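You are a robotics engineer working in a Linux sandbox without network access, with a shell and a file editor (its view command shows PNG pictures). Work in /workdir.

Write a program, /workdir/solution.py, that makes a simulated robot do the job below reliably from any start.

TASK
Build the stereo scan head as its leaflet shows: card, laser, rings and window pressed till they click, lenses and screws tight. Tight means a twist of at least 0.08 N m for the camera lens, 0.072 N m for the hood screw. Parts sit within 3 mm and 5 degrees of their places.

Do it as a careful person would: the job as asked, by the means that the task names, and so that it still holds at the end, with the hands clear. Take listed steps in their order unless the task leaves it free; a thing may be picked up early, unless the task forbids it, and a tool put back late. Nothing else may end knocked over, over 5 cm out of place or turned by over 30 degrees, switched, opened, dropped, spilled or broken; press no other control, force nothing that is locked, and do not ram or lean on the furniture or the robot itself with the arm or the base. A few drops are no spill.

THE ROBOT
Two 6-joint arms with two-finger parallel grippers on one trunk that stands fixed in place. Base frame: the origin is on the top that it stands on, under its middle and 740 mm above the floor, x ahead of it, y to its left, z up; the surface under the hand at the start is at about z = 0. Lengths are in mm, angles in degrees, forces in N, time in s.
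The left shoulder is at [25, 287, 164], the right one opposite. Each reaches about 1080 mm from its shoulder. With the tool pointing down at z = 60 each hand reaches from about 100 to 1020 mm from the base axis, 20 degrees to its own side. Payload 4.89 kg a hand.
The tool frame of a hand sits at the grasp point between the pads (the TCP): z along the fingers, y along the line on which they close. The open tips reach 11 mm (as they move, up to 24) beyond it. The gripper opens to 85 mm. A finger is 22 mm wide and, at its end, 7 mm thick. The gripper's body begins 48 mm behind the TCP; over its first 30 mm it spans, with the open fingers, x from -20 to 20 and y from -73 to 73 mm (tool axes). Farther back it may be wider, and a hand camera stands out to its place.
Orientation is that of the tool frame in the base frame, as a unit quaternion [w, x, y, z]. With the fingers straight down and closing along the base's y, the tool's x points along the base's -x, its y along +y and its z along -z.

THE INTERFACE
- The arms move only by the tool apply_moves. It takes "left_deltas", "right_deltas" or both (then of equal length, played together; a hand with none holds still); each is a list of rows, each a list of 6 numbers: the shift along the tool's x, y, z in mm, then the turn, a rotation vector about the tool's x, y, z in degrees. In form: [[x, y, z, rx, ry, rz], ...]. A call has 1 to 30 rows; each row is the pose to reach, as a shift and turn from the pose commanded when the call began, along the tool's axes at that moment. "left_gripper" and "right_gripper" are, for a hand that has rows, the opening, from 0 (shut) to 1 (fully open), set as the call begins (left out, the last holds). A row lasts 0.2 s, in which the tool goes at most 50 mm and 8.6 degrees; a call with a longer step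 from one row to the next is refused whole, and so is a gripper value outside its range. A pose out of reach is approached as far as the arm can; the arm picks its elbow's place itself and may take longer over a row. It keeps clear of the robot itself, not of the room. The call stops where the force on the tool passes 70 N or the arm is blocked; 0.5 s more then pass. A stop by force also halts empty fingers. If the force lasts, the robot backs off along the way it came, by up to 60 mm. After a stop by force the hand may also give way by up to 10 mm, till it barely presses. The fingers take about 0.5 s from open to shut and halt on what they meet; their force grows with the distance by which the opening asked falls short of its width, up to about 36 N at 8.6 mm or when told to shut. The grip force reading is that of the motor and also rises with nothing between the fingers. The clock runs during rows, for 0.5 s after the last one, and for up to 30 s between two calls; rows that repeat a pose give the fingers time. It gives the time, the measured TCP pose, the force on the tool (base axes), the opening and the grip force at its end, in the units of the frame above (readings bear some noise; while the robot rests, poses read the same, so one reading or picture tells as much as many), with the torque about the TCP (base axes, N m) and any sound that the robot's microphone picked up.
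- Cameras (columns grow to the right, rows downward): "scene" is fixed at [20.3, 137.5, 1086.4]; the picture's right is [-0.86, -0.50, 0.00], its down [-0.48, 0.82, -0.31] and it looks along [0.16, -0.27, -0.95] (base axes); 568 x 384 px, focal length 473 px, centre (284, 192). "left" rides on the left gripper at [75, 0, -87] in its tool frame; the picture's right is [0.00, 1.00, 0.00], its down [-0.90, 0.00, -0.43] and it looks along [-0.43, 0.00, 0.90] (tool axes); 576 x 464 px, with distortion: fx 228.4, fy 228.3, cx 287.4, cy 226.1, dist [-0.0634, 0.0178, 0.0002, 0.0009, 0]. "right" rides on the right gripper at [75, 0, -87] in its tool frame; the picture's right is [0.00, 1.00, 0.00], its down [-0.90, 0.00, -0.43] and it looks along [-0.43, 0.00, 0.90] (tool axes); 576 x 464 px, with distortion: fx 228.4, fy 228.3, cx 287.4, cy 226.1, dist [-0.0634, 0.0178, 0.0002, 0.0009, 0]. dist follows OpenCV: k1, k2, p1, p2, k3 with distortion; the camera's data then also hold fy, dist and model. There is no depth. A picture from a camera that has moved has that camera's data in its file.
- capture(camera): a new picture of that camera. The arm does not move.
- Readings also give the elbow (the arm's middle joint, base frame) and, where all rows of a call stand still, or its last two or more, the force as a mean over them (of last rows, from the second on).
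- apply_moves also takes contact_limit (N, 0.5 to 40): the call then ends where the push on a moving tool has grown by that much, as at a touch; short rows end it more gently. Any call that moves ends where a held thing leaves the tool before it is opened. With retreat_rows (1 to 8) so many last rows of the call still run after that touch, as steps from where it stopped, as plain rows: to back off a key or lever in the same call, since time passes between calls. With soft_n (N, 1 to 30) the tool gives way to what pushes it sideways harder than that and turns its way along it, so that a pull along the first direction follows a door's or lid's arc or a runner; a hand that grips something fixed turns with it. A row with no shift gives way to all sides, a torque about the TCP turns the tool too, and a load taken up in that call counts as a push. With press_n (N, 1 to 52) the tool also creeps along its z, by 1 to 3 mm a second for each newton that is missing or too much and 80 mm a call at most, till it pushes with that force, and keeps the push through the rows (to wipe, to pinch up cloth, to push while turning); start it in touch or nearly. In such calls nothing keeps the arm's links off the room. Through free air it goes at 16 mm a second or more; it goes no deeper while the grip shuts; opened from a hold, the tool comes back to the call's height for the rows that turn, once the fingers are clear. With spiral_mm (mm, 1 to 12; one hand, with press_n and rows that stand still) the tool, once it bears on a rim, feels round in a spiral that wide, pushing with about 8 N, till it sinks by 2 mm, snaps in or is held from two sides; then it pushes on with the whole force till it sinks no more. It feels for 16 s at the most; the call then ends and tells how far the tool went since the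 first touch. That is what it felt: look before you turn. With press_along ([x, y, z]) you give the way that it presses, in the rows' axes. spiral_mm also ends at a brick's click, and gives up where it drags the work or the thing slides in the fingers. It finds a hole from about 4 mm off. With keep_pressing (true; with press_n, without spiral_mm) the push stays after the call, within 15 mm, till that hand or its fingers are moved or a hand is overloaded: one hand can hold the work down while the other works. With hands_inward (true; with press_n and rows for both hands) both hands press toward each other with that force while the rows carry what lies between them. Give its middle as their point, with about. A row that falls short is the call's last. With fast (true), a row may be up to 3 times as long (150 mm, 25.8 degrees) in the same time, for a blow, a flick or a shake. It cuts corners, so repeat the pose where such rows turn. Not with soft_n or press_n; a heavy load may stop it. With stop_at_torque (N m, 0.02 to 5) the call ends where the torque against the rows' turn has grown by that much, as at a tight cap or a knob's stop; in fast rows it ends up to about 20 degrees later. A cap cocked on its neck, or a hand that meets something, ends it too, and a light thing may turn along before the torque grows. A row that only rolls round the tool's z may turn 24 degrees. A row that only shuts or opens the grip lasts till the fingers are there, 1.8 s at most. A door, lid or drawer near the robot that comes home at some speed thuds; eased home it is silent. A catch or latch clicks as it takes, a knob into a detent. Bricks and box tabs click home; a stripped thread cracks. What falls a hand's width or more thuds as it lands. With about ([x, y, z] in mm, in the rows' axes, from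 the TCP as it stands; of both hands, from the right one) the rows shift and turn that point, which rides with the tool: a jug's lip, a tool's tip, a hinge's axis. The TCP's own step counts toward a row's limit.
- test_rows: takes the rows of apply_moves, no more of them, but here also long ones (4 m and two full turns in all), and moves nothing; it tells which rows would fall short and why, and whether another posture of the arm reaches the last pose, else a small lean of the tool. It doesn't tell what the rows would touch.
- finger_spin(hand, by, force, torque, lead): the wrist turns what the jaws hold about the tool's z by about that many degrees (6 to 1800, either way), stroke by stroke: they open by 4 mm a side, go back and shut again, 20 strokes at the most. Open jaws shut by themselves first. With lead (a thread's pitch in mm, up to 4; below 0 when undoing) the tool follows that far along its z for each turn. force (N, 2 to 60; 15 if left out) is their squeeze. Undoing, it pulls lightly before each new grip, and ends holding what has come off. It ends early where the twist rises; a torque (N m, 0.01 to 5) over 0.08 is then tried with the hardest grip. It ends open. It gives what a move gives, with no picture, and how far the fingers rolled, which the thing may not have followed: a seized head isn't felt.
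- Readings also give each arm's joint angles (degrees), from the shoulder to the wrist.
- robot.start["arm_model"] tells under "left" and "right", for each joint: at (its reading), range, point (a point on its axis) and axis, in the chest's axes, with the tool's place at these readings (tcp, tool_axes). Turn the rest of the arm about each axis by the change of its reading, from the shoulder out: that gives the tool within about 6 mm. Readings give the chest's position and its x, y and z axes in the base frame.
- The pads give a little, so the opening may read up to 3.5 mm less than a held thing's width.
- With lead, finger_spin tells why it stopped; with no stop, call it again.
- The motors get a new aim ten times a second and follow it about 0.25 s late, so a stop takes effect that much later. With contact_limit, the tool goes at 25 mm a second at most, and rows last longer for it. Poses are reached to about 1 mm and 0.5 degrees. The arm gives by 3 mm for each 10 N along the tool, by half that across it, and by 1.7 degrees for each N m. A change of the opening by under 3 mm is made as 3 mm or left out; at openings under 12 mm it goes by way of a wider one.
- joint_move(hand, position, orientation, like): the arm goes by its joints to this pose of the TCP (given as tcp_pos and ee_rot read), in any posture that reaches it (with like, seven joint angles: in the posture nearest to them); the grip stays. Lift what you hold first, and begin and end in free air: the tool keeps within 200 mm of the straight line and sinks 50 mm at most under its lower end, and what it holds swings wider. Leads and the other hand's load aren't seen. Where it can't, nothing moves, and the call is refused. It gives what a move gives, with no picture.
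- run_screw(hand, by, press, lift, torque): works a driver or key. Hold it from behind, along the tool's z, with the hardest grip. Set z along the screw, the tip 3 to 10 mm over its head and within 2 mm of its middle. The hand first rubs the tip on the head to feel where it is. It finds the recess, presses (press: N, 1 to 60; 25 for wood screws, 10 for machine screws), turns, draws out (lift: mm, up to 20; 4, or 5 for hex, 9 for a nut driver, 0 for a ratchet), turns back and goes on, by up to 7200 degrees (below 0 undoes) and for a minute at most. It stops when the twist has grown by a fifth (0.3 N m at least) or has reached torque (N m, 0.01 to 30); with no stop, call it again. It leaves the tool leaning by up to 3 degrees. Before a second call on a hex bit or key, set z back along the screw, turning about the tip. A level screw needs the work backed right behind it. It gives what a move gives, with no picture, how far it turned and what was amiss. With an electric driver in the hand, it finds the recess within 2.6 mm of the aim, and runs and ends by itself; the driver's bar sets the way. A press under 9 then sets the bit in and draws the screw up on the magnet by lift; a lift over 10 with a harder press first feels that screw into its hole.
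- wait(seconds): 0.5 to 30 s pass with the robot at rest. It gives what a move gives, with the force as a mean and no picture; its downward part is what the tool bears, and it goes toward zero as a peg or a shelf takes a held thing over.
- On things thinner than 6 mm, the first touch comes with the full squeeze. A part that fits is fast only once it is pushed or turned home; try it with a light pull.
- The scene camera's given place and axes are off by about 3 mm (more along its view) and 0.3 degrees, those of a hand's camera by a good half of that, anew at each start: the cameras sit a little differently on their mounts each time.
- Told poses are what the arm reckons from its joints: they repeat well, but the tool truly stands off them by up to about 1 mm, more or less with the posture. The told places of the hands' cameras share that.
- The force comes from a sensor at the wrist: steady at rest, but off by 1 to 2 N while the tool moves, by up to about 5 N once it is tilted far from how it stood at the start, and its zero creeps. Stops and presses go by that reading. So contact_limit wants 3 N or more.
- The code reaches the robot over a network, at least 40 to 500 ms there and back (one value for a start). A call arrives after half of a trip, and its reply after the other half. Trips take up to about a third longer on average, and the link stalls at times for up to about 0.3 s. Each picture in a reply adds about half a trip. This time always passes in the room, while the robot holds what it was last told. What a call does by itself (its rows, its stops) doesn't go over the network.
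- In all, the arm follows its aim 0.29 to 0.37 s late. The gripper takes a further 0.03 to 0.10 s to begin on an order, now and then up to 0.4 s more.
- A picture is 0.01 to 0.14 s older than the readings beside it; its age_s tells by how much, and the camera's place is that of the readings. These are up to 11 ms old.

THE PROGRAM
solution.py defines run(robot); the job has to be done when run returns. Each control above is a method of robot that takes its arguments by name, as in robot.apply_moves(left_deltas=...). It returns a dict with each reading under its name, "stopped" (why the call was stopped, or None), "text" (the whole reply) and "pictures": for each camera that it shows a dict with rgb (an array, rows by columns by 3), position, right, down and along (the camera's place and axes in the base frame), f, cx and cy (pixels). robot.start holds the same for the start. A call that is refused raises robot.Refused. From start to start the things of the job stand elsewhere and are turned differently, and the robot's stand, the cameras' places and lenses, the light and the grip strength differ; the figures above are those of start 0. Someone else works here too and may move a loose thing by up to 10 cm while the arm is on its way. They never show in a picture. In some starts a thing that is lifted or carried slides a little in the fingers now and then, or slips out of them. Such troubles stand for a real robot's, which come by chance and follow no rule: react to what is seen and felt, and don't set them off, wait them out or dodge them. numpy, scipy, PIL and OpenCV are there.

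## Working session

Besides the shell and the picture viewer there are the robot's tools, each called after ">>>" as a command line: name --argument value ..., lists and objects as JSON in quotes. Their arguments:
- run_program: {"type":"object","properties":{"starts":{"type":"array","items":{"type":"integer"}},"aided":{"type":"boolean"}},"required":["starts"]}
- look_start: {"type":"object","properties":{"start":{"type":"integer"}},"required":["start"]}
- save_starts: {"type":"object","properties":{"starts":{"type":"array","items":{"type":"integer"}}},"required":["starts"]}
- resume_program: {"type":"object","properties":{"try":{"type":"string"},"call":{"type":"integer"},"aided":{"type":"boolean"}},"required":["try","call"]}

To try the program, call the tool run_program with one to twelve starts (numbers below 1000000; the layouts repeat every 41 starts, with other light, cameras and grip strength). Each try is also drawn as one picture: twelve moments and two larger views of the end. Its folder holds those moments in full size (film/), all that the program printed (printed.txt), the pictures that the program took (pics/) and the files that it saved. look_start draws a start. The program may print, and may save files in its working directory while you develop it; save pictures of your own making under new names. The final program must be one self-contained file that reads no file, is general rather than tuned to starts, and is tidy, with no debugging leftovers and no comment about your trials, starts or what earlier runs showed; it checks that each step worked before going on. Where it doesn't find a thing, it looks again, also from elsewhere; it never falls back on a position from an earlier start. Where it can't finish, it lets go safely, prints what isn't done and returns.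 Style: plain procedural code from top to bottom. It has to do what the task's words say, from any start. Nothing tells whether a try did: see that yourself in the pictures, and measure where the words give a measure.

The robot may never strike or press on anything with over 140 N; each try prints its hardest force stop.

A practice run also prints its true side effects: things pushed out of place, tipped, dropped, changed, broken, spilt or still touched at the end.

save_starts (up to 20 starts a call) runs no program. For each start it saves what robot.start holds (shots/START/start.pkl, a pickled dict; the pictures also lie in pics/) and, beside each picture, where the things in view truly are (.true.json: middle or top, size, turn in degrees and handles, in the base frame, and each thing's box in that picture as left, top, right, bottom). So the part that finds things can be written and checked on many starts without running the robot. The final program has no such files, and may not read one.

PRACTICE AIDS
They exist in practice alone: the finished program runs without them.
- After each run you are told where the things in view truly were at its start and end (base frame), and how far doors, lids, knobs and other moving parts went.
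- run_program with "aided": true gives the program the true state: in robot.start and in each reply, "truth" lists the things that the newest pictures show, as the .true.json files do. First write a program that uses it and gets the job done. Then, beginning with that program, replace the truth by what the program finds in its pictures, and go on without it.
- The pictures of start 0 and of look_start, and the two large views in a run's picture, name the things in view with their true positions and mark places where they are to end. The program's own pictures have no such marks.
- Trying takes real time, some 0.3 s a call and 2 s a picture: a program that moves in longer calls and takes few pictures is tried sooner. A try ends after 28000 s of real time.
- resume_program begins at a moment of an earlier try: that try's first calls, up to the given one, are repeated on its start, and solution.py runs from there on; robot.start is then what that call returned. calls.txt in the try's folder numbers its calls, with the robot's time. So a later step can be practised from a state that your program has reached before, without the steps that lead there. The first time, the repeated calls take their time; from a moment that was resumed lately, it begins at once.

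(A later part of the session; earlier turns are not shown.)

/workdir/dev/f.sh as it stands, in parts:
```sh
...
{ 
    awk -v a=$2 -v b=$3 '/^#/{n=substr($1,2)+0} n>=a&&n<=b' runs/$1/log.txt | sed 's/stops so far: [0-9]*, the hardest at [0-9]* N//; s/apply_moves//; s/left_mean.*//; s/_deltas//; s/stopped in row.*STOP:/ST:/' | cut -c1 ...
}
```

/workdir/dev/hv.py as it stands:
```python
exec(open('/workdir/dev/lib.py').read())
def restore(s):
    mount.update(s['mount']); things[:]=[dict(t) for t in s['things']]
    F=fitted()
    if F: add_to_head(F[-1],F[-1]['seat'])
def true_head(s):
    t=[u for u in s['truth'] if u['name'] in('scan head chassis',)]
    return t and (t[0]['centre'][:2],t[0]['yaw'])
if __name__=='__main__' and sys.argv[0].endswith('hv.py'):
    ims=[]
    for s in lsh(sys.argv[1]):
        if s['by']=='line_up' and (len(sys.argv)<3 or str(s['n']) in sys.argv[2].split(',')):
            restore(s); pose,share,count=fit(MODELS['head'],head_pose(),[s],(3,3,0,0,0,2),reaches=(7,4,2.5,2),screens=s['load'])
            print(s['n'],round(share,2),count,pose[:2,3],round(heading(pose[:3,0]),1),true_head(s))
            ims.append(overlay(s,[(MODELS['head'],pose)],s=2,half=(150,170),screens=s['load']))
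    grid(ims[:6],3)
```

```bash
cd /workdir; for s in 8 14 16; do echo "=== $s"; dev/sm 040_start$s 'zzzz' 130 | awk '/INJECT hood/{p=1} p{print} /RESULT hood/{exit}' | head -50; done
```

```text
=== 8
 > INJECT hood [318.16 -54.77 176.67] 62
 > TROUBLE the hood slipped out of the left hand
 > head 1.03 1 1933 [-0.09 0.31 0. 0. 0. -0.01]
 TRUE hood [178.0, -80.0, 25.0] t 180
 TRUE hood [178.0, -80.0, 25.0] t 180
 > head 1.01 1 2507 [ 0.13 -0.32 0. 0. 0. 0.07]
 TRUE hood [178.0, -80.0, 25.0] t 180
 TRUE hood [178.0, -80.0, 25.0] t 180
 > head 1.02 1 3590 [-0.2 0.2 0. 0. 0. -0.03]
 TRUE hood [178.0, -80.0, 25.0] t 180
 TRUE hood [178.0, -80.0, 25.0] t 180
 > RESULT hood False
=== 14
 > INJECT hood [ 412.76 -171.44 118.02] 56
 > TROUBLE the hood slipped out of the right hand
 TRUE hood [311.0, -101.0, 25.0] t 180
 TRUE hood [311.0, -101.0, 25.0] t 180
 > head 1.03 1 2901 [ 0.06 -0.35 0. 0. 0. -0.04]
 TRUE hood [311.0, -101.0, 25.0] t 180
 TRUE hood [311.0, -101.0, 25.0] t 180
 > head 1.03 1 2134 [0.08 0.13 0. 0. 0. 0.01]
 TRUE hood [311.0, -101.0, 25.0] t 180
 TRUE hood [311.0, -101.0, 25.0] t 180
 > RESULT hood False
=== 16
 > INJECT hood [313.19 -65.38 121.43] 61
 > TROUBLE the hood slipped out of the right hand
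 TRUE hood [266.0, -75.0, 25.0] t 0 e[0 0 0] t0
 > head 0.91 1 1358 [ 0.33 0.07 0. 0. 0. -0.01]
 TRUE hood [266.0, -75.0, 25.0] t 0 e[0 0 0] t0
 > way hood right 56.59 True 74 0.0
 > close hood [0.95 0.47 0.8 0.38 0.7 0.38] 0.95 [0.22 0.27 0. 0. 0. 0.23]
 > short -0.57 [ 0.03 -0.44 0.57 -0.16 0. -0.05]
 > rose 0.2
 TRUE held hood [ 0.2 0.1 -0.4] tilt 0 believed 0.2
 > head 0.06 7 0 [0. 0. 0. 0. 0. 0.]
 TRUE held hood [-0.1 -0.2 0.3] tilt 0 believed 0.3
 TRUE held hood [-0. 0.2 0.4] tilt 0 believed 0.4
 TRUE held hood [0.2 0.1 0.3] tilt 0 believed 0.0
 > head 0.36 13 1574 [-0.38 -0.13 0. 0. 0. 0.17]
 > TROUBLE the head is not where it was
 TRUE held hood [ 0.2 -0. 7.6] tilt 0 believed 0.1
 > head 0.06 7 0 [0. 0. 0. 0. 0. 0.]
 TRUE held hood [0. 0.3 7.9] tilt 0 believed 0.1
 TRUE held hood [-0.3 -0. 11.2] tilt 0 believed 0.0
 TRUE held hood [-0.6 -0.3 11.2] tilt 0 believed 0.1
 > head 0.35 13 1669 [-0.25 -0.12 0. 0. 0. 0.1 ]
 > TROUBLE the head is not where it was
 TRUE held hood [-0.6 -0.6 11.3] tilt 0 believed 0.2
 > head 0.06 7 0 [0. 0. 0. 0. 0. 0.]
 TRUE held hood [ 0. -0.3 11.3] tilt 0 believed 0.3
 TRUE held hood [ 0. 0.7 11.2] tilt 0 believed 0.3
 TRUE held hood [ 0.8 -0. 11.2] tilt 0 believed 0.3
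 > head 0.34 13 1437 [-0.24 -0.15 0. 0. 0. 0.1 ]
 > TROUBLE the head is not where it was
 TRUE held hood [ 0.1 0.1 11.2] tilt 0 believed 0.2
 > head 0.06 7 0 [0. 0. 0. 0. 0. 0.]
 TRUE held hood [ 0.2 0.4 11.2] tilt 0 believed 0.1
 TRUE held hood [-0.1 0.4 11. ] tilt 0 believed 0.2
 TRUE held hood [ 0.2 0.2 11.4] tilt 0 believed 0.2
 > head 0.35 13 1584 [-0.2 -0.05 0. 0. 0. 0.1 ]
 > TROUBLE the head is not where it was
 TRUE held hood [-0.6 -0.1 10.6] tilt 0 believed 0.2
 > head 0.06 7 0 [0. 0. 0. 0. 0. 0.]
 TRUE held hood [-0.5 0.4 11.1] tilt 0 believed 0.2
 TRUE held hood [ 0.3 0.1 10.5] tilt 0 believed 0.0
 TRUE held hood [ 0.3 0.3 11.3] tilt 0 believed 0.1
 > head 0.35 13 1583 [-0.09 0.01 0. 0. 0. 0.07]
 > TROUBLE the head is not where it was
 TRUE held hood [ 0.3 -0. 15.9] tilt 0 believed 0.1
 > head 0.06 7 0 [0. 0. 0. 0. 0. 0.]
 TRUE held hood [-0.4 0.3 16.3] tilt 0 believed 0.0
 TRUE held hood [ 1. -0.2 16.9] tilt 0 believed 0.3
 TRUE held hood [ 0.7 -0.6 16.1] tilt 0 believed 0.2
 > head 0.35 13 1625 [-0.04 -0.04 0. 0. 0. 0.14]
```

```bash
cd /workdir; cat src/d_motion.py
```

```text
# ---------------------------------------------------------------- what the program knows

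now = {}                                    # the latest readings
heard = []                                  # the sounds so far
aim = {}                                    # the pose last commanded for each tool
held = {hand: None for hand in HANDS}       # the thing in each hand
things = []                                 # kind, pose and state: loose, held, started (on its thread) or fitted
bench = {"fixtures": [], "points": None, "clutter": None, "mirages": [], "misses": [], "upset": set()}
chance = np.random.default_rng(0)


def take_in(reply):
    now.update(reply)
    heard.extend(line for line in reply["text"].splitlines() if line.startswith("heard"))
    return reply


def standing(*but):
    """The things that are on the bench or in the head, but for these."""
    return [thing for thing in things if thing["state"] != "held" and not any(thing is other for other in but)]


def forget(thing):
    things[:] = [other for other in things if other is not thing]
    for hand in HANDS:
        if held[hand] is thing:
            held[hand] = None


def tool(hand):
    w, x, y, z = now[hand + "_ee_rot"]
    return frame(now[hand + "_tcp_pos"], Rotation.from_quat([x, y, z, w]).as_matrix())


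def joints(hand):
    return np.delete(np.array(now[hand + "_joint angles"], float), 2)


def opening(hand):
    return float(now[hand + "_width"])


def pose_of(thing):
    for hand in HANDS:
        if held[hand] is thing:
            return tool(hand) @ thing["grasp"]
    return thing["pose"]


# ---------------------------------------------------------------- the arms
# The left arm is the mirror image of the right one, so the formulas are those of the right.

MIRROR = {"left": np.diag([1.0, -1.0, 1.0, 1.0]), "right": np.eye(4)}
SHOULDER = np.array([60.0, -420.0, 164.0])
UPPER_ARM, FOREARM, SIDESTEP, WRIST, HAND = 425.0, 392.0, 134.0, 100.0, 242.0
JOINT_LOW = np.array([-166, -90, 8, -60, 14, -170])
JOINT_HIGH = np.array([166, 108, 157.5, 268, 166, 170])
PARKS = np.array([[-30, -15, 85, 70, 90, 0], [-160, -10, 20, 10, 90, 0], [-90, -10, 20, 10, 90, 0]], float)
TALLEST_PART = 48.0
TRUNK = [drum(100, 0, 56), block(180, 56, 56, 112, x=-18), block(322, 60, 112, 1500, x=-139)]
WALLS = [block(200, 4000, 0, 2000, x=790), block(4000, 200, 0, 2000, y=850)]    # the bench stands in a corner
PLINTHS = [drum(192, 0, 200, x=60, y=side * 420) for side in (1, -1)]


def solve_arm(hand, pose):
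    """Joint angles that put the tool at pose (elbow up), or None."""
    pose = MIRROR[hand] @ pose @ MIRROR[hand]
    across, along = pose[:3, 0], pose[:3, 2]
    wrist = pose[:3, 3] - HAND * along - SHOULDER
    radius = np.hypot(wrist[0], wrist[1])
    if radius < SIDESTEP + 20:
        return None
    pan = np.arctan2(wrist[1], wrist[0]) - np.arcsin(SIDESTEP / radius)
    out, side = np.array([np.cos(pan), np.sin(pan), 0]), np.array([-np.sin(pan), np.cos(pan), 0])
    pitch = np.arctan2(-along @ out, -along[2])
    link = np.cos(pitch) * out - np.sin(pitch) * UP
    ahead, high = (wrist - WRIST * link) @ out, (wrist - WRIST * link)[2]
    bend = (ahead ** 2 + high ** 2 - UPPER_ARM ** 2 - FOREARM ** 2) / (2 * UPPER_ARM * FOREARM)
    if abs(bend) > 1:
        return None
    elbow = np.arccos(bend)
    lift = np.arctan2(ahead, high) - np.arctan2(FOREARM * np.sin(elbow), UPPER_ARM + FOREARM * bend)
    roll = np.arctan2(across @ np.cross(link, along), -across @ link)
    angles = np.degrees([pan, lift, elbow, lift + elbow - pitch, np.arccos(np.clip(along @ side, -1, 1)), roll])
    return angles if (angles > JOINT_LOW).all() and (angles < JOINT_HIGH).all() else None


def place_arm(hand, postures):
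    """For each row of joint angles: the tool's pose, and the arm's links as balls."""
    pan, lift, elbow, nod, swing, roll = np.radians(np.atleast_2d(postures)).T[..., None]
    out = np.hstack([np.cos(pan), np.sin(pan), 0 * pan])
    side = np.cross(UP, out)
    upper = UPPER_ARM * (np.sin(lift) * out + np.cos(lift) * UP)
    lower = FOREARM * (np.sin(lift + elbow) * out + np.cos(lift + elbow) * UP)
    pitch = lift + elbow - nod
    link = np.cos(pitch) * out - np.sin(pitch) * UP
    along = np.cos(swing) * side - np.sin(swing) * (np.sin(pitch) * out + np.cos(pitch) * UP)
    across = np.sin(roll) * np.cross(link, along) - np.cos(roll) * link
    first = SHOULDER + upper + lower
    last = first + SIDESTEP * side + WRIST * link
    poses = np.tile(np.eye(4), (len(out), 1, 1))
    poses[:, :3] = np.stack([across, np.cross(along, across), along, last + HAND * along], -1)
    balls = [(SHOULDER + 0 * out - down * UP, 72) for down in (0, 60, 120)]
    balls += [(SHOULDER + step * side, 64) for step in (70, 115, 152)]
    balls += [(SHOULDER + 138 * side + share * upper, 54) for share in np.linspace(0.14, 0.86, 7)]
    balls += [(SHOULDER + step * side + upper, 66) for step in (10, 75, 145)]
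    balls += [(SHOULDER + 7 * side + upper + share * lower, 48) for share in np.linspace(0.15, 0.88, 7)]
    balls += [(first + step * side, 46) for step in (-12, 35, 85)]
    balls += [(last + step * link, 46) for step in (-115, -70, -35)]
    balls += [(last + step * along, 44) for step in (-20, 20, 60)]
    centres = np.stack([centre for centre, _ in balls], 1) @ MIRROR[hand][:3, :3]
    return MIRROR[hand] @ poses @ MIRROR[hand], centres, np.array([radius for _, radius in balls], float)


def arm_balls(hand, postures, width, load=None):
    """Centres and radii of the links, the hand and its load, and the number of link balls."""
    poses, centres, radii = place_arm(hand, postures)
    local = gripper_balls(width)
    if load is not None:
        extra = balls_of(MODELS[load["kind"]])
        local = np.vstack([local, np.c_[carry(load["grasp"], extra[:, :3]), extra[:, 3]]])
    riding = np.einsum("nij,kj->nki", poses[:, :3, :3], local[:, :3]) + poses[:, None, :3, 3]
    return np.concatenate([centres, riding], 1), np.r_[radii, local[:, 3]], len(radii)


def gaps(centres, radii, others, other_radii):
    """Least distance between two sets of balls, for each posture."""
    square = ((centres ** 2).sum(-1)[..., None] + (others ** 2).sum(-1)[..., None, :]
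              - 2 * centres @ np.swapaxes(others, -1, -2))
    return (np.sqrt(np.maximum(square, 0)) - radii[:, None] - other_radii).min((-1, -2))


def clearance(hand, postures, width=None, load="held", skip=(), partner="present"):
    """Free space (mm) round the arm in each posture, less the margin that its links need."""
    load = held[hand] if isinstance(load, str) else load
    centres, radii, links = arm_balls(hand, postures, opening(hand) if width is None else width, load)
    padded = radii + np.where(np.arange(len(radii)) < links, 6, np.clip(radii - 8, 0, 4))
    free = [(centres[:, 3:, 2] - padded[3:] + 25 * (radii[3:] < 8)).min(1),
            gaps(centres[:, links - 3:], radii[links - 3:], centres[:, :16], radii[:16]) - 29,
            gaps(centres[:, links:], radii[links:], centres[:, 16:links - 6], radii[16:links - 6]) - 8]
    if partner is not None:
        other = OTHER[hand]
        posture = joints(other) if isinstance(partner, str) else partner
        theirs, their_radii, _ = arm_balls(other, posture, opening(other), held[other])
        free.append(gaps(centres, padded, theirs[0], their_radii) - 12)
    obstacles = [(thing["pose"], MODELS[thing["kind"]]["solids"], 0) for thing in standing(*skip)]
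    free += [(distance_to(plinth, centres[:, links - 6:]) - radii[links - 6:]).min(1) for plinth in PLINTHS]
    obstacles += [(np.eye(4), TRUNK + WALLS, 4), *[(pose, solids, 4) for pose, solids in bench["fixtures"]]]
    for pose, solids, margin in obstacles:
        local = carry(inverse(pose), centres[:, 3:])
        free += [(distance_to(solid, local) - padded[3:]).min(1) - margin for solid in solids]
    if bench["clutter"] is not None:
        free.append((clutter_distance(centres[:, 3:]) - padded[3:]).min(1))
    return np.min(free, axis=0)


def room(hand, poses, width, load=None, skip=()):
    """The least clearance of the hand in these poses, the other arm aside; -inf out of reach."""
    postures = [solve_arm(hand, pose) for pose in poses]
    if any(posture is None for posture in postures):
        return -np.inf
    return clearance(hand, np.array(postures), width, load, skip, None).min()


def between(start, end, step=3.0):
    return np.linspace(start, end, int(np.abs(end - start).max() / step) + 2)


def margins(hand, postures):
    """For each posture: the free space round the arm, and how high it stays over the tallest part."""
    centres, radii, _ = arm_balls(hand, postures, opening(hand), held[hand])
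    return np.c_[clearance(hand, postures), (centres[:, 3:, 2] - radii[3:]).min(1) - TALLEST_PART]


def plan(hand, goal):
    """Postures from the present one to goal that keep clear of everything, or None."""
    start = joints(hand)
    ends = np.minimum(margins(hand, np.array([start, goal])), 14) - 1.5

    def passable(a, b):
        path = between(a, b, 1.5)
        need = np.minimum(*[free + 0.7 * np.abs(path - end).max(1)[:, None] for free, end in zip(ends, (start, goal))])
        return all((margins(hand, path[i::4]) >= np.minimum(need[i::4], 14)).all() for i in (2, 0, 1, 3) if len(path) > i)

    if passable(start, goal):
        return [start, goal]
    trees = [[[start]], [[goal]]]
    poses = place_arm(hand, np.array([start, goal]))[0]
    raised = [solve_arm(hand, shift(z=rise) @ pose) for rise in (50, 110, 200) for pose in poses]
    raised += [np.r_[end[0], PARKS[1, 1:5], end[5]] for end in (start, goal)]
    for attempt in range(260):
        if attempt < len(raised):
            via = raised[attempt]
        else:
            via = start + chance.uniform() * (goal - start)
            via += chance.normal(size=6) * (25, 18, 25, 20, 12, 50) * chance.uniform(0.3, 1.5)
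            via = np.clip(via - (0, 8, 8, 16, 0, 0), JOINT_LOW, JOINT_HIGH)
        if via is None or margins(hand, via).min() < 14:
            continue
        reached = []
        for tree in trees:
            nearest = sorted(tree, key=lambda branch: np.abs(branch[-1] - via).sum())[:3]
            branch = next((branch for branch in nearest if passable(branch[-1], via)), None)
            if branch is not None:
                tree.append(branch + [via])
                reached.append(tree[-1])
        if len(reached) == 2:
            route = reached[0] + reached[1][-2::-1]
            for i in range(len(route) - 2, 0, -1):
                if passable(route[i - 1], route[i + 1]):
                    del route[i]
            return route
    return None


# ---------------------------------------------------------------- moving

PLAY = np.array([0.45, 0.45, 0.45, 0.25, 0.25, 0.25])   # how far a tool may rest from its aim


def play(robot, hand, poses, **options):
    """Run the tool through these poses, one row each. Returns the last reply."""
    while poses:
        rows = [untwist(inverse(aim[hand]) @ pose) for pose in poses[:30]]
        wide = [i for i, row in enumerate(rows) if np.linalg.norm(row[3:]) > 150]
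        rows = rows[:wide[0]] if wide else rows
        reply = take_in(robot.apply_moves(**{hand + "_deltas": np.round(rows, 3).tolist()}, **options))
        aim[hand], poses = poses[len(rows) - 1], poses[len(rows):]
        error = untwist(inverse(aim[hand]) @ tool(hand))
        aim[hand] = tool(hand) if reply["stopped"] else aim[hand] @ twist(error - np.clip(error, -PLAY, PLAY))
        check_load(robot, hand, reply["stopped"] or "")
        if reply["stopped"] or np.linalg.norm(error[:3]) > 15:
            break
    return reply


def check_load(robot, hand, stop):
    """Notice when the thing has slipped out of the fingers, or nearly."""
    thing = held[hand]
    if thing is not None and "left the tool" in stop:
        take_in(robot.wait(seconds=1.5))
    if thing is not None and opening(hand) < max(0.6 * thing["width"] - 1, 1.0):
        thing.update(pose=settled(thing["kind"], pose_of(thing)), state="loose", astray=True)
        held[hand] = None
        bench["upset"].add(thing["kind"])
        raise Trouble(f"the {thing['kind']} slipped out of the {hand} hand")
    if thing is not None and "left the tool" in stop:
        thing["misfit"] = True
        raise Trouble(f"the {thing['kind']} slid in the {hand} hand")


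def straight(start, end, speed):
    """Poses along the straight line from start to end, at speed (mm/s) or a little less."""
    change = untwist(inverse(start) @ end)
    count = int(max(np.linalg.norm(change[:3]) / (0.2 * speed), np.linalg.norm(change[3:]) / 8)) + 1
    return [start @ twist(change * (i + 1) / count) for i in range(count)]


def glide(robot, hand, goal, speed=120, **options):
    return play(robot, hand, straight(aim[hand], goal, speed), **options)


def arrived(hand, goal):
    error = untwist(inverse(goal) @ tool(hand))
    return np.linalg.norm(error[:3]) < 8 and np.linalg.norm(error[3:]) < 2


def follow(robot, hand, dense):
    """Go along a dense run of postures, easing in and out."""
    poses = place_arm(hand, dense)[0]
    turned = Rotation.from_matrix(np.swapaxes(poses[:-1, :3, :3], 1, 2) @ poses[1:, :3, :3]).magnitude()
    stride = 40 if held[hand] is None else 26
    effort = np.maximum.reduce([np.linalg.norm(np.diff(poses[:, :3, 3], axis=0), axis=1) / stride,
                                np.degrees(turned) / 7.2, np.abs(np.diff(dense, axis=0)).max(1) / 10])
    done = np.r_[0, np.cumsum(effort)]
    pace = np.ones(int(np.ceil(done[-1])) + 2)
    pace[[0, -1]] = 0.4
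    marks = np.cumsum(pace)[:-1] / pace.sum() * done[-1]
    stops = np.array([np.interp(marks, done, column) for column in dense.T]).T
    play(robot, hand, [*place_arm(hand, stops)[0], poses[-1]])


def go_to(robot, hand, posture):
    """Take the arm to a posture by a free way; if it is held up, it backs off. Tells whether it got there."""
    route = plan(hand, posture)
    if route is None:
        return False
    path = np.vstack([between(a, b, 0.5) for a, b in zip(route, route[1:])])
    follow(robot, hand, path)
    if arrived(hand, place_arm(hand, posture)[0][0]):
        return True
    aim[hand], reached = tool(hand), np.abs(path - joints(hand)).max(1).argmin()
    follow(robot, hand, np.vstack([between(joints(hand), path[reached], 0.5), path[reached::-1][:60]]))
    return False


def travel(robot, hand, goal):
    """Take the tool to the pose goal; the other arm steps aside if it must."""
    posture = solve_arm(hand, goal)
    if posture is None:
        raise Trouble(f"the {hand} hand cannot reach a pose")
    for attempt in range(3):
        if attempt == 2:
            park(robot, hand)
        give_way(robot, OTHER[hand], posture, attempt > 0)
        if go_to(robot, hand, posture):
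            return
    raise Trouble(f"the {hand} hand finds no free way")


def park(robot, hand, posture=PARKS[0]):
    return np.abs(joints(hand) - posture).max() < 3 or go_to(robot, hand, posture)


def room_left(hand, posture, postures):
    """How far this arm, in posture, stays from the other one in its postures."""
    mine, radii, _ = arm_balls(hand, posture, 85)
    theirs, their_radii, _ = arm_balls(OTHER[hand], np.array(postures), 85)
    return gaps(theirs, their_radii, mine[0], radii).min()


def give_way(robot, hand, posture, surely):
    """Park this arm, if it can be done, where it leaves the other one room on its way to posture."""
    way = between(joints(OTHER[hand]), posture, 8)
    options = [PARKS[1], PARKS[0]] if surely else [joints(hand), *PARKS]
    for option in sorted(options, key=lambda option: -min(room_left(hand, option, way), 50)):
        if park(robot, hand, option):
            return


def set_grip(robot, hand, width):
    """Open or shut the fingers to width (mm) and wait till they are there."""
    return play(robot, hand, [aim[hand]], **{hand + "_gripper": float(np.clip(width / 85, 0, 1))})


def snap(robot, hand):
    """A new picture from this hand's camera, with what it holds and where the arms are."""
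    shot = develop(robot.capture(camera=hand)["pictures"][hand], hand, tool(hand), opening(hand))
    shot["load"] = [(pose_of(held[hand]), MODELS[held[hand]["kind"]]["solids"])] if held[hand] else []
    shot["arms"] = [arm_balls(side, joints(side), opening(side))[:2] for side in HANDS]
    return shot
```

```bash
cd /workdir; cat src/c_vision.py; grep -n "head 0.06\|head 0.36" runs/040_start16/log.txt | head -3; awk '/INJECT hood/{p=1} p{print} /head 0.36/{exit}' runs/040_start16/log.txt | tail -22 | cut -c1-170
```

```text
# ---------------------------------------------------------------- pictures and model fitting

# How the layers of a picture (red, green, blue, coolness) change from the background to each colour.
DARKER, COOLER = (-0.33, -0.34, -0.33, 0), (0, 0, 0, 3.0)
TINTS = {"dark": DARKER, "shade": DARKER, "hole": DARKER, "metal": np.negative(DARKER), "open": np.negative(DARKER),
         "steel": COOLER, "light": COOLER, "slate": COOLER, "grey": (-1.3, -0.34, 0.65, 0), "red": (1.0, -1.0, 0.0, 0), "copper": (0.8, 0, -0.8, 0),
         "blue": (-1.0, 0.0, 1.0, 0), "green": (-0.6, 1.0, -0.4, 0), "yellow": (0.5, 0.5, -1.0, 0)}
FULL = {"uint8": np.float32(255), "int16": np.float32(4096)}    # pictures are kept as whole numbers; these stand for 1
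LOWEST_ROW = 340                                                # below it a hand camera sees little but its gripper
mount = {hand: np.eye(4) for hand in HANDS}                     # where each camera truly is, from its told pose


def develop(picture, hand, tool, opening):
    """A hand camera's picture, scaled so that the bright bench is neutral and about 1.

    Its layers are red, green, blue and coolness: blueness whatever the brightness, which shows no shadows.
    """
    axes = np.array([picture["right"], picture["down"], picture["along"]], float).T
    shot = {"hand": hand, "tool": tool, "opening": opening, "layers": picture["rgb"].astype(np.uint8),
            "told": frame(picture["position"], Rotation.from_matrix(axes).as_matrix()),
            "focal": np.array([picture["f"], picture.get("fy", picture["f"])]),
            "centre": np.array([picture["cx"], picture["cy"]]), "dist": np.array(picture.get("dist", np.zeros(5)))}
    rgb = shot["layers"] / np.float32(255)
    ground = np.mgrid[0:560:10, -460:300:10, 0:1].reshape(3, -1).T
    pixels = project(shot, ground[in_view(shot, ground)])
    tones = sample(shot["layers"], pixels[None])[0] if len(pixels) > 150 else rgb[:250:4, ::4].reshape(-1, 3)
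    white = np.median(tones[tones.sum(1) >= np.percentile(tones.sum(1), 60)], axis=0)
    rgb = cv2.GaussianBlur(rgb / np.maximum(white, 0.13), (0, 0), 0.6)
    coolness = (rgb[..., 2] - rgb[..., :2].mean(2)) / (rgb.mean(2) + 0.1)
    shot["layers"] = np.int16(np.dstack([rgb, coolness]) * FULL["int16"])
    return shot


def camera(shot):
    return shot["told"] @ mount[shot["hand"]]


def project(shot, points, eye=None):
    """Pixels of base-frame points; those behind the camera or far off its view land outside."""
    local = carry(inverse(camera(shot) if eye is None else eye), points)
    x, y = np.moveaxis(local[..., :2] / np.maximum(local[..., 2:], 1e-3), -1, 0)
    k1, k2, p1, p2, k3 = shot["dist"]
    square = np.minimum(x * x + y * y, 4.0)
    radial = 1 + square * (k1 + square * (k2 + square * k3))
    bent = np.stack([x * radial + 2 * p1 * x * y + p2 * (square + 2 * x * x),
                     y * radial + p1 * (square + 2 * y * y) + 2 * p2 * x * y], -1)
    return np.clip(bent * shot["focal"] + shot["centre"], -1e4, 1e4)


def sample(image, pixels):
    pixels = pixels.astype(np.float32)
    values = cv2.remap(image, pixels[..., 0], pixels[..., 1], cv2.INTER_LINEAR, borderMode=cv2.BORDER_REPLICATE)
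    return values / FULL[image.dtype.name]


def in_view(shot, points, screens=(), border=4):
    """Which points are in the picture and not behind the gripper or one of the screens."""
    pixels = project(shot, points)
    height, width = shot["layers"].shape[:2]
    seen = (pixels > border).all(1) & (pixels < (width - border, height - border)).all(1)
    eye = camera(shot)[:3, 3]
    for pose, solids in [(shot["tool"], gripper_solids(shot["opening"])), *screens]:
        back = inverse(pose)
        local_eye, local = carry(back, eye), carry(back, points)
        for solid in solids:
            enter, leave = ray_span(solid, local_eye, local, -1.2)
            seen &= ~((enter < leave) & (leave > 0) & (enter < 1.0))
    return seen


def visible_edges(model, pose, shot, screens=(), spacing=2.0):
    """The model's edge points that this picture should show: points, tangents, normals, colours."""
    eye = carry(inverse(pose), camera(shot)[:3, 3])
    found = []
    for kind, solids in ((outline, model["solids"]), (rim, model.get("marks", ()))):
        for solid in solids:
            if not solid["edged"]:
                continue
            points, tangents, normals = kind(solid, eye, spacing)
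            keep = np.ones(len(points), bool)
            for other in model["solids"]:
                if other is not solid and len(points):
                    enter, leave = ray_span(other, eye, points, 0.15 if kind is rim else -0.1)
                    alike = kind is outline and other["colour"] == solid["colour"]
                    keep &= ~((enter < leave) & ((enter < 1) | alike))
            colours = np.tile(TINTS[solid["colour"]], (len(points), 1))
            found.append(np.c_[points, tangents, normals, colours][keep])
    edges = np.vstack(found)
    return edges[in_view(shot, carry(pose, edges[:, :3]), screens)] if len(edges) else edges


def match_edges(shot, pose, edges, reach):
    """For each edge point, the nearby step in its colour: pixel, direction across, strength."""
    at = project(shot, carry(pose, edges[:, :3]))
    along = unit(project(shot, carry(pose, edges[:, :3] + 0.1 * edges[:, 3:6])) - at)
    across = np.c_[-along[:, 1], along[:, 0]]
    outward = project(shot, carry(pose, edges[:, :3] + 0.1 * edges[:, 6:9])) - at
    across *= np.where((across * outward).sum(1) < 0, -1, 1)[:, None]
    steps = np.arange(-reach - 1.5, reach + 1.51, 0.5)
    line = at[:, None] + steps[:, None] * across[:, None]
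    colour = sum(sample(shot["layers"], line + side * along[:, None]) for side in (-1, 0, 1)) / 3
    level = (colour * edges[:, None, 9:]).sum(2)
    drop, steps = level[:, :-4] - level[:, 4:], steps[2:-2]
    peak = (drop[:, 1:-1] >= drop[:, :-2]) & (drop[:, 1:-1] >= drop[:, 2:])
    merit = np.where(peak, drop[:, 1:-1], 0) * np.exp(-0.5 * (steps[1:-1] / reach) ** 2)
    best, rows = merit.argmax(1) + 1, np.arange(len(at))
    before, top, after = drop[rows, best - 1], drop[rows, best], drop[rows, best + 1]
    offset = steps[best] + 0.25 * np.clip((after - before) / np.maximum(2 * top - before - after, 1e-6), -1, 1)
    return at + offset[:, None] * across, across, np.where(merit.max(1) > 0, top, 0), offset


def fit(model, pose, shots, slack, pivot=None, reaches=(6, 4, 2.5, 2), screens=(), calibrate=False):
    """Move pose till the model's edges lie on those in the pictures.

    slack: how far it may be off, in the axes of pivot (three shifts, three turns). With
    calibrate the camera's place on its mount is refined too. Returns the pose, the share
    of edge points that were found in place, and how many were in view.
    """
    pivot = shift(*pose[:3, 3]) if pivot is None else pivot
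    local, hand = inverse(pivot) @ pose, shots[0]["hand"]
    slack = np.r_[slack, 0.4, [2.0, 2.0, 2.0, 0.25, 0.25, 0.25] if calibrate else np.zeros(6)]
    free = np.flatnonzero(slack)
    change = np.r_[np.zeros(7), untwist(mount[hand])]
    share = count = 0
    for reach in reaches:
        pose = pivot @ twist(change[:6]) @ local
        matches = []
        for shot in shots:
            edges = visible_edges(model, pose, shot, screens)
            if len(edges):
                matches.append((shot, edges[:, :3], *match_edges(shot, pose, edges, reach)))
        count = sum(len(match[1]) for match in matches)
        if count < 8:
            return pose, 0.0, count
        strength = np.concatenate([match[4] for match in matches])
        trust = np.clip(strength / 0.12 - 0.15, 0, 1)

        def misfit(values):
            moved, parts = pivot @ twist(values[:6]) @ local, []
            for shot, points, pixels, across, _, _ in matches:
                eye = shot["told"] @ twist(values[7:]) if calibrate else None
                parts.append(((project(shot, carry(moved, points), eye) - pixels) * across).sum(1))
            return np.concatenate(parts) + values[6]

        error = misfit(change)
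        slopes = np.array([misfit(change + 0.01 * np.eye(13)[i]) - error for i in free]).T / 0.01
        step = np.zeros(len(free))
        for scale in (reach / 2, reach / 3, reach / 5, reach / 5):
            weight = trust / (1 + ((error + slopes @ step) / scale) ** 2) ** 2
            normal = slopes.T @ (slopes * weight[:, None]) + np.diag(slack[free] ** -2.0)
            step = -np.linalg.solve(normal, slopes.T @ (weight * error) + change[free] / slack[free] ** 2)
        change[free] += step
        share = float(np.mean(trust * (np.abs(error + slopes @ step) < 1.0)))
        if calibrate:
            mount[hand] = twist(change[7:])
    return pivot @ twist(change[:6]) @ local, share, count


def rays(shot, pixels):
    """Directions (camera axes, z = 1) of these pixels."""
    (fx, fy), (cx, cy) = shot["focal"], shot["centre"]
    matrix = np.array([[fx, 0, cx], [0, fy, cy], [0, 0, 1]])
    flat = cv2.undistortPoints(np.float32(pixels).reshape(-1, 1, 2), matrix, shot["dist"])[:, 0]
    return np.c_[flat, np.ones(len(flat))]


def unhidden(shot):
    """The picture's pixels that neither the hand nor its load covers (1, else 0)."""
    if "unhidden" not in shot:
        height, width = LOWEST_ROW, shot["layers"].shape[1]
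        pixels = np.mgrid[1.5:height:4, 1.5:width:4][::-1].reshape(2, -1).T
        seen = in_view(shot, carry(camera(shot), 400 * rays(shot, pixels)), shot.get("load", ()), border=0)
        seen = cv2.resize(cv2.erode(np.float32(seen.reshape(height // 4, -1)), np.ones((3, 3))), (width, height))
        shot["unhidden"] = cv2.copyMakeBorder(np.uint8(255 * seen[2:-2, 2:-2]), 2, 2, 2, 2, cv2.BORDER_CONSTANT)
    return shot["unhidden"]
232:  > head 0.06 7 0 [0. 0. 0. 0. 0. 0.]
243:  > head 0.36 13 1574 [-0.38 -0.13  0.    0.    0.    0.17]
249:  > head 0.06 7 0 [0. 0. 0. 0. 0. 0.]
#162 378.9 apply_moves {'right_deltas': 1} r:[265.6, -74.6, 79.7] F[-0.4, 0.2, -0.1] w74.9  
#163 381.3 apply_moves {'right_deltas': 5, 'contact_limit': 5} r:[265.6, -75.2, 45.3] F[-0.3, -0.4, 0.4] w74.9  
#164 383.5 apply_moves {'right_deltas': 6, 'contact_limit': 3} r:[265.9, -74.8, 37.0] F[-0.1, 0.3, -0.3] w74.9  
  > short -0.57 [ 0.03 -0.44  0.57 -0.16  0.   -0.05]
#165 385.6 apply_moves {'right_deltas': 1, 'right_gripper': 0.0} r:[265.8, -74.8, 37.2] F[-0.9, -0.4, -0.1] w58.0 left_mean force: [0.15, -0.31, 1.2] | right_mean force: 
  > rose 0.2
#166 387.6 apply_moves {'right_deltas': 5} r:[265.1, -75.3, 92.0] F[-0.3, -0.5, -1.8] w58.0  
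#167 392.8 apply_moves {'right_deltas': 20} r:[101.8, -151.9, 113.2] F[-0.5, 0.0, -0.6] w58.0  
#168 snap right by line_up
  TRUE held hood off in tool axes [ 0.2  0.1 -0.4] tilt 0 believed 0.2
  > head 0.06 7 0 [0. 0. 0. 0. 0. 0.]
#169 395.9 apply_moves {'right_deltas': 6} r:[74.0, -141.2, 169.9] F[-0.2, -0.1, -1.8] w58.0  
#170 snap right by look_round
  TRUE held hood off in tool axes [-0.1 -0.2  0.3] tilt 0 believed 0.3
#171 404.3 apply_moves {'right_deltas': 30} r:[42.6, -203.9, 676.5] F[-0.5, -0.3, -0.8] w58.0  
#172 409.7 apply_moves {'right_deltas': 22} r:[125.0, -132.1, 170.0] F[-0.6, 0.2, -1.2] w58.0  
#173 snap right by look_round
  TRUE held hood off in tool axes [-0.   0.2  0.4] tilt 0 believed 0.4
#174 414.1 apply_moves {'right_deltas': 14} r:[125.1, -170.2, 169.9] F[-0.3, 0.8, -1.0] w58.0  
#175 snap right by look_round
  TRUE held hood off in tool axes [0.2 0.1 0.3] tilt 0 believed 0.0
  > head 0.36 13 1574 [-0.38 -0.13  0.    0.    0.    0.17]
```

```bash
cd /workdir; cat dev/show.py | head -40; python3 dev/show.py 040_start16 168,170,173,175 1
```

```text
"""show.py RUN n1,n2,.. [scale] : snaps with believed things overlaid"""
exec(open('/workdir/dev/hv.py').read().split("if __name__")[0])
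ims=[]; sc=float(sys.argv[3]) if len(sys.argv)>3 else 1
for s in lsh(sys.argv[1],[int(x) for x in sys.argv[2].split(',')]):
    restore(s); im=cv2.resize(u8(s)[:380],None,fx=sc,fy=sc,interpolation=cv2.INTER_CUBIC)
    for t in things:
        if len(sys.argv)>4 and t['kind'] not in sys.argv[4]: continue
        e=visible_edges(MODELS[t['kind']],t['pose'],s,spacing=3)
        for p in (project(s,carry(t['pose'],e[:,:3])) if len(e) else []): cv2.circle(im,tuple((((p+0.5)*sc-0.5)*16).astype(int)),10,(255,0,255),-1,cv2.LINE_AA,4)
    cv2.putText(im,f"{s['n']} {s['hand']} {s['by']}",(5,18),0,0.55,(255,0,0),2); ims.append(im)
grid(ims,min(len(ims),2 if sc>=1 else 3))
```

View /workdir/v/a.png

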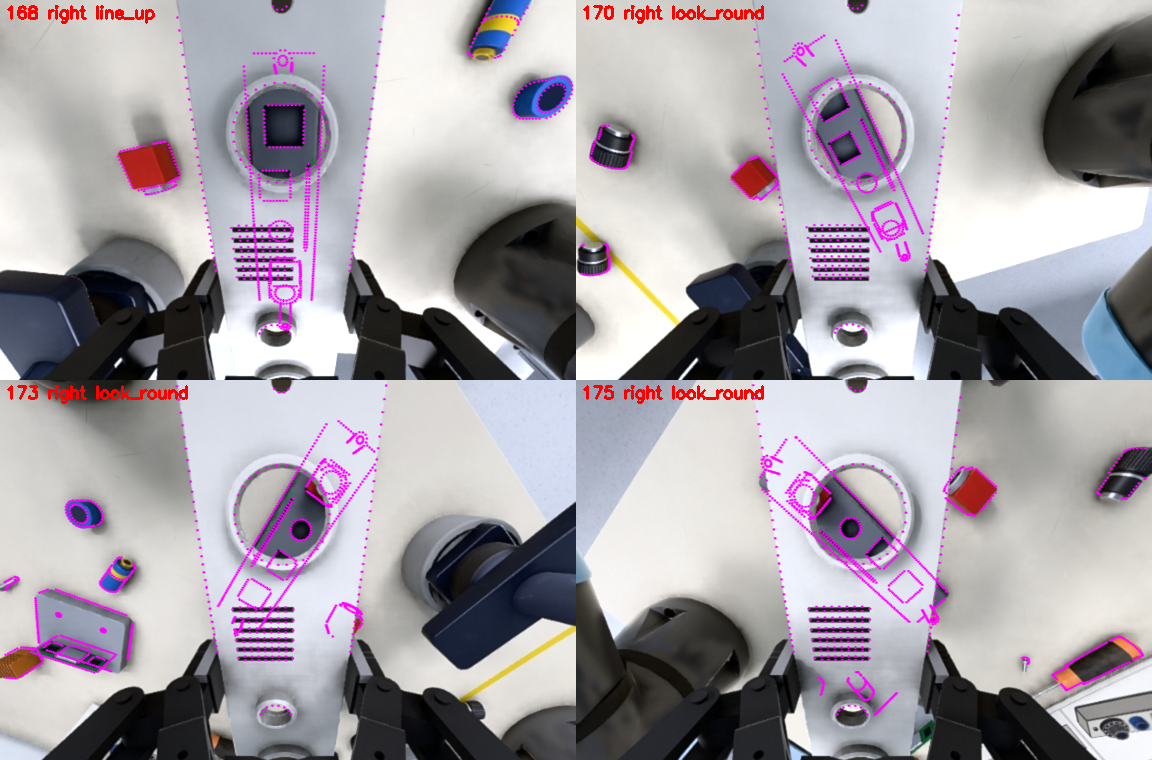

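```bash
cd /workdir; for s in 15 16; do echo "=== $s"; dev/sm 040_start$s 'touch|> head|rose|> probe' 135 | awk '/INJECT screw/{p=1} p{print} /RESULT screw/{exit}' | head -70; done
```

```text
=== 15
 > INJECT screw [ 265.77 -237.89 93.38] 69
 > TROUBLE the screw slipped out of the left hand
 TRUE screw [35.0, -105.0, 3.0] t 83 e[424 -19 0] t84
 TRUE screw [262.0, -254.0, 13.0] t 180 e[197 130 -10] t84
 > way screw left 27.39 False 25 43.49
 > close screw [0.68] 0.75 [ 0.4 -0.38 0.29 -0.4 -0.37 0.07]
 > short -3.26 [-2.49 0.24 2.13 -0.05 0.03 0.11]
 TRUE held screw [-33.4 -23.3 125.8] tilt 180 believed 0.2
 > TROUBLE the screw does not go in
 > way screw left 33.9 False 25 45.0
 > close screw [0.71 0.65 0.71 0.64 0.62 0.61 0.33 0.15 0.15] 0.81 [ 0.08 -0.6 -2.93 1.88 1.57 -0.27]
 > short -0.59 [-0.41 0.12 0.42 -0.25 -0.2 -0.13]
 TRUE held screw [-34.9 5.2 127. ] tilt 180 believed 0.1
 TRUE held screw [ 68.5 -234.9 57.3] tilt 83 believed 0.1
 > TROUBLE the screw does not go in
 TRUE module [267.0, -103.0, 24.0] t 0 e[-256 290 -5] t22
 TRUE module [10.0, 180.0, 18.0] t 180 e[1 7 1] t22
 TRUE screw [262.0, -254.0, 13.0] t 180 e[-227 151 -10] t84 e[0 0 0] t180
 TRUE screw [262.0, -254.0, 13.0] t 180 e[0 0 0] t180
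 TRUE screw [35.0, -105.0, 3.0] t 83 e[1 1 0] t84
 > RESULT screw False
=== 16
 > INJECT screw [ 397.14 -314.13 110.12] 25
 > TROUBLE the screw slipped out of the left hand
 TRUE screw [383.0, -81.0, 3.0] t 83 e[ 67 -313 10] t180
 TRUE screw [450.0, -394.0, 13.0] t 180 e[0 0 0] t180
 TRUE screw [450.0, -394.0, 13.0] t 180 e[ 0 -1 0] t180
 > way screw left 30.84 False 20 40.0
 > close screw [0.73 0.81 0.53] 0.98 [ 3.66 -3.64 0. 0. 0. -85.35]
 > short -0.25 [ 0.4 -0.17 -0.01 -0.15 -0.08 -0.01]
 > handover [ 0.8 -0.08 -0.23 0.05 0.09 0.07]
 TRUE held screw [-5.8 -0.1 -0.4] tilt 1 believed 0.3
 > TROUBLE the screw does not go in
 TRUE hood [158.0, -59.0, 25.0] t 180
 TRUE module [131.0, -14.0, 15.0] t 90 e[2 1 5] t92
 TRUE module [36.0, -159.0, 24.0] t 0 e[ 97 146 -4] t92
 TRUE screw [383.0, -81.0, 3.0] t 83 e[-40 61 10] t0 e[1 0 0] t84
 TRUE screw [343.0, -20.0, 13.0] t 0 e[0 0 0] t0 e[ 41 -61 -10] t84
 TRUE hood [158.0, -59.0, 25.0] t 180
 TRUE screw [383.0, -81.0, 3.0] t 83 e[-40 60 10] t0
 TRUE screw [343.0, -20.0, 13.0] t 0 e[ 0 -1 0] t0
 TRUE screw [383.0, -81.0, 3.0] t 83 e[0 0 0] t84
 TRUE screw [343.0, -20.0, 13.0] t 0 e[ 40 -61 -10] t84
 > RESULT screw False
```

```bash
cd /workdir; awk '/INJECT screw/{p=1} p{print} /RESULT screw/{exit}' runs/040_start15/log.txt | grep -v "touch\|probe" | sed 's/left_mean.*//; s/apply_moves//' | cut -c1-140 | head -48
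```

```text
  > INJECT screw [ 265.77 -237.89   93.38] 69
#333 737.8 wait {'seconds': 1.5} l:[266.1, -237.4, 93.1] F[-0.3, 0.1, 2.0] w0.0 r:[17.3, -577.1, 726.6] F[0.2, 0.0, -0.3] w22.8 
  > TROUBLE the screw slipped out of the left hand
#334 739.9  {'left_deltas': 1, 'left_gripper': 0.10588235294117647} l:[265.2, -237.0, 93.3] F[-0.4, 0.3, 2.1] w10.0 
#335 743.7  {'left_deltas': 15} l:[275.9, -227.9, 170.6] F[0.6, 0.4, -0.6] w10.0  
#336 snap left by look_round
#337 748.5  {'left_deltas': 19} l:[275.5, -279.0, 170.2] F[0.4, 0.5, -0.3] w10.0  
#338 snap left by look_round
#339 753.4  {'left_deltas': 19} l:[230.4, -252.9, 169.8] F[0.4, -0.1, -0.3] w10.0  
#340 snap left by look_round
  > found screw 0.74 [ 465.33 -135.04    1.98] [-0.48  0.87  0.11] False [0. 0.]
  TRUE screw [35.0, -105.0, 3.0] t 83 e[424 -19   0] t84
  TRUE screw [262.0, -254.0, 13.0] t 180 e[197 130 -10] t84
#341 758.8  {'left_deltas': 1, 'left_gripper': 0.10588235294117647} l:[230.5, -253.0, 169.8] F[0.4, 0.3, -0.6] w10.0 
#342 761.0  {'left_deltas': 7} l:[395.2, -205.1, 98.6] F[0.1, 0.2, -0.4] w10.0  
#343 snap left by look_round
#344 764.3  {'left_deltas': 11} l:[498.4, -217.8, 98.1] F[0.3, 0.6, -0.5] w10.0  
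#345 snap left by look_round
#346 769.7  {'left_deltas': 22} l:[461.7, -37.3, 100.9] F[0.8, 0.7, -0.3] w10.0  
#347 771.1  {'left_deltas': 3} l:[452.5, -16.9, 98.6] F[0.5, 0.8, -0.3] w10.0  
#348 snap left by look_round
#349 774.4  {'left_deltas': 11} l:[364.6, -74.4, 98.4] F[0.7, 0.6, -0.3] w10.0  
#350 snap left by look_round
  > found screw 0.68 [ 458.19 -141.66    7.67] [-0.25  0.96  0.13] True [2.67 6.12]
  > way screw left 27.39 False 25 43.49
#351 797.3  {'left_deltas': 1, 'left_gripper': 0.29411764705882354} l:[364.7, -74.3, 98.3] F[0.6, 0.9, -0.4] w24.8 
#352 800.6  {'left_deltas': 12} l:[439.8, -77.4, 68.3] F[0.6, 1.8, 1.2] w24.8  
#353 snap left by approach
  > close screw [0.68] 0.75 [ 0.4  -0.38  0.29 -0.4  -0.37  0.07]
#354 802.3  {'left_deltas': 1} l:[441.1, -81.5, 61.8] F[0.3, 1.7, 1.2] w24.8  
#355 804.4  {'left_deltas': 5, 'contact_limit': 5} l:[447.7, -104.6, 37.7] F[0.4, 1.9, 1.6] w24.8  
#356 807.0  {'left_deltas': 9, 'contact_limit': 3} l:[449.2, -109.5, 28.4] F[0.4, 1.5, 1.3] w24.8  
  > short -3.26 [-2.49  0.24  2.13 -0.05  0.03  0.11]
#357 808.4  {'left_deltas': 1, 'left_gripper': 0.0} l:[449.1, -109.6, 27.3] F[0.7, 1.4, 1.8] w6.0 
  > rose -1.1
#358 810.2  {'left_deltas': 5} l:[439.4, -77.3, 71.7] F[0.6, 1.3, 0.1] w6.0  
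#359 815.9  {'left_deltas': 24} l:[298.5, -123.0, 114.5] F[0.8, 1.6, 0.2] w6.0  
#360 818.0  {'left_deltas': 6} l:[263.1, -129.0, 113.3] F[0.5, 1.5, 0.3] w6.0  
#361 snap left by line_up
  TRUE held screw off in tool axes [-33.4 -23.3 125.8] tilt 180 believed 0.2
  > head 0.97 1 226 [ 0.99 -2.06  0.    0.    0.    0.33]
#362 819.5  {'left_deltas': 1, 'contact_limit': 6} l:[260.9, -129.1, 101.6] F[0.6, 1.5, 0.5] w6.0  
#363 821.0  {'left_deltas': 5, 'contact_limit': 4} l:[261.6, -129.7, 97.5] F[0.2, 1.1, 0.5] w6.0 stopped in row 4 (left hand): the force on 
#364 822.9  {'left_deltas': 20, 'contact_limit': 3.5} l:[261.4, -129.6, 95.9] F[0.6, -0.1, 1.0] w6.0 stopped in row 6 (left hand): the force
#365 827.6  {'left_deltas': 30, 'contact_limit': 3.5} l:[261.2, -129.2, 95.4] F[0.7, -0.5, 1.1] w6.0 stopped in row 20 (left hand): the forc
#366 832.4  {'left_deltas': 30, 'contact_limit': 3.5} l:[262.0, -128.6, 95.3] F[0.1, 0.1, 1.5] w6.0 stopped in row 20 (left hand): the force
#367 837.3  {'left_deltas': 30, 'contact_limit': 3.5} l:[261.0, -129.8, 94.5] F[-0.1, 0.1, 0.6] w6.0 stopped in row 21 (left hand): the forc
#368 842.1  {'left_deltas': 30, 'contact_limit': 3.5} l:[260.9, -129.6, 93.5] F[0.5, 0.0, 1.0] w6.0 stopped in row 20 (left hand): the force
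```

```bash
cd /workdir; python3 dev/show.py 040_start15 336,338,343,348,353,361 1 screw,driver
```

```text
(no output)
```

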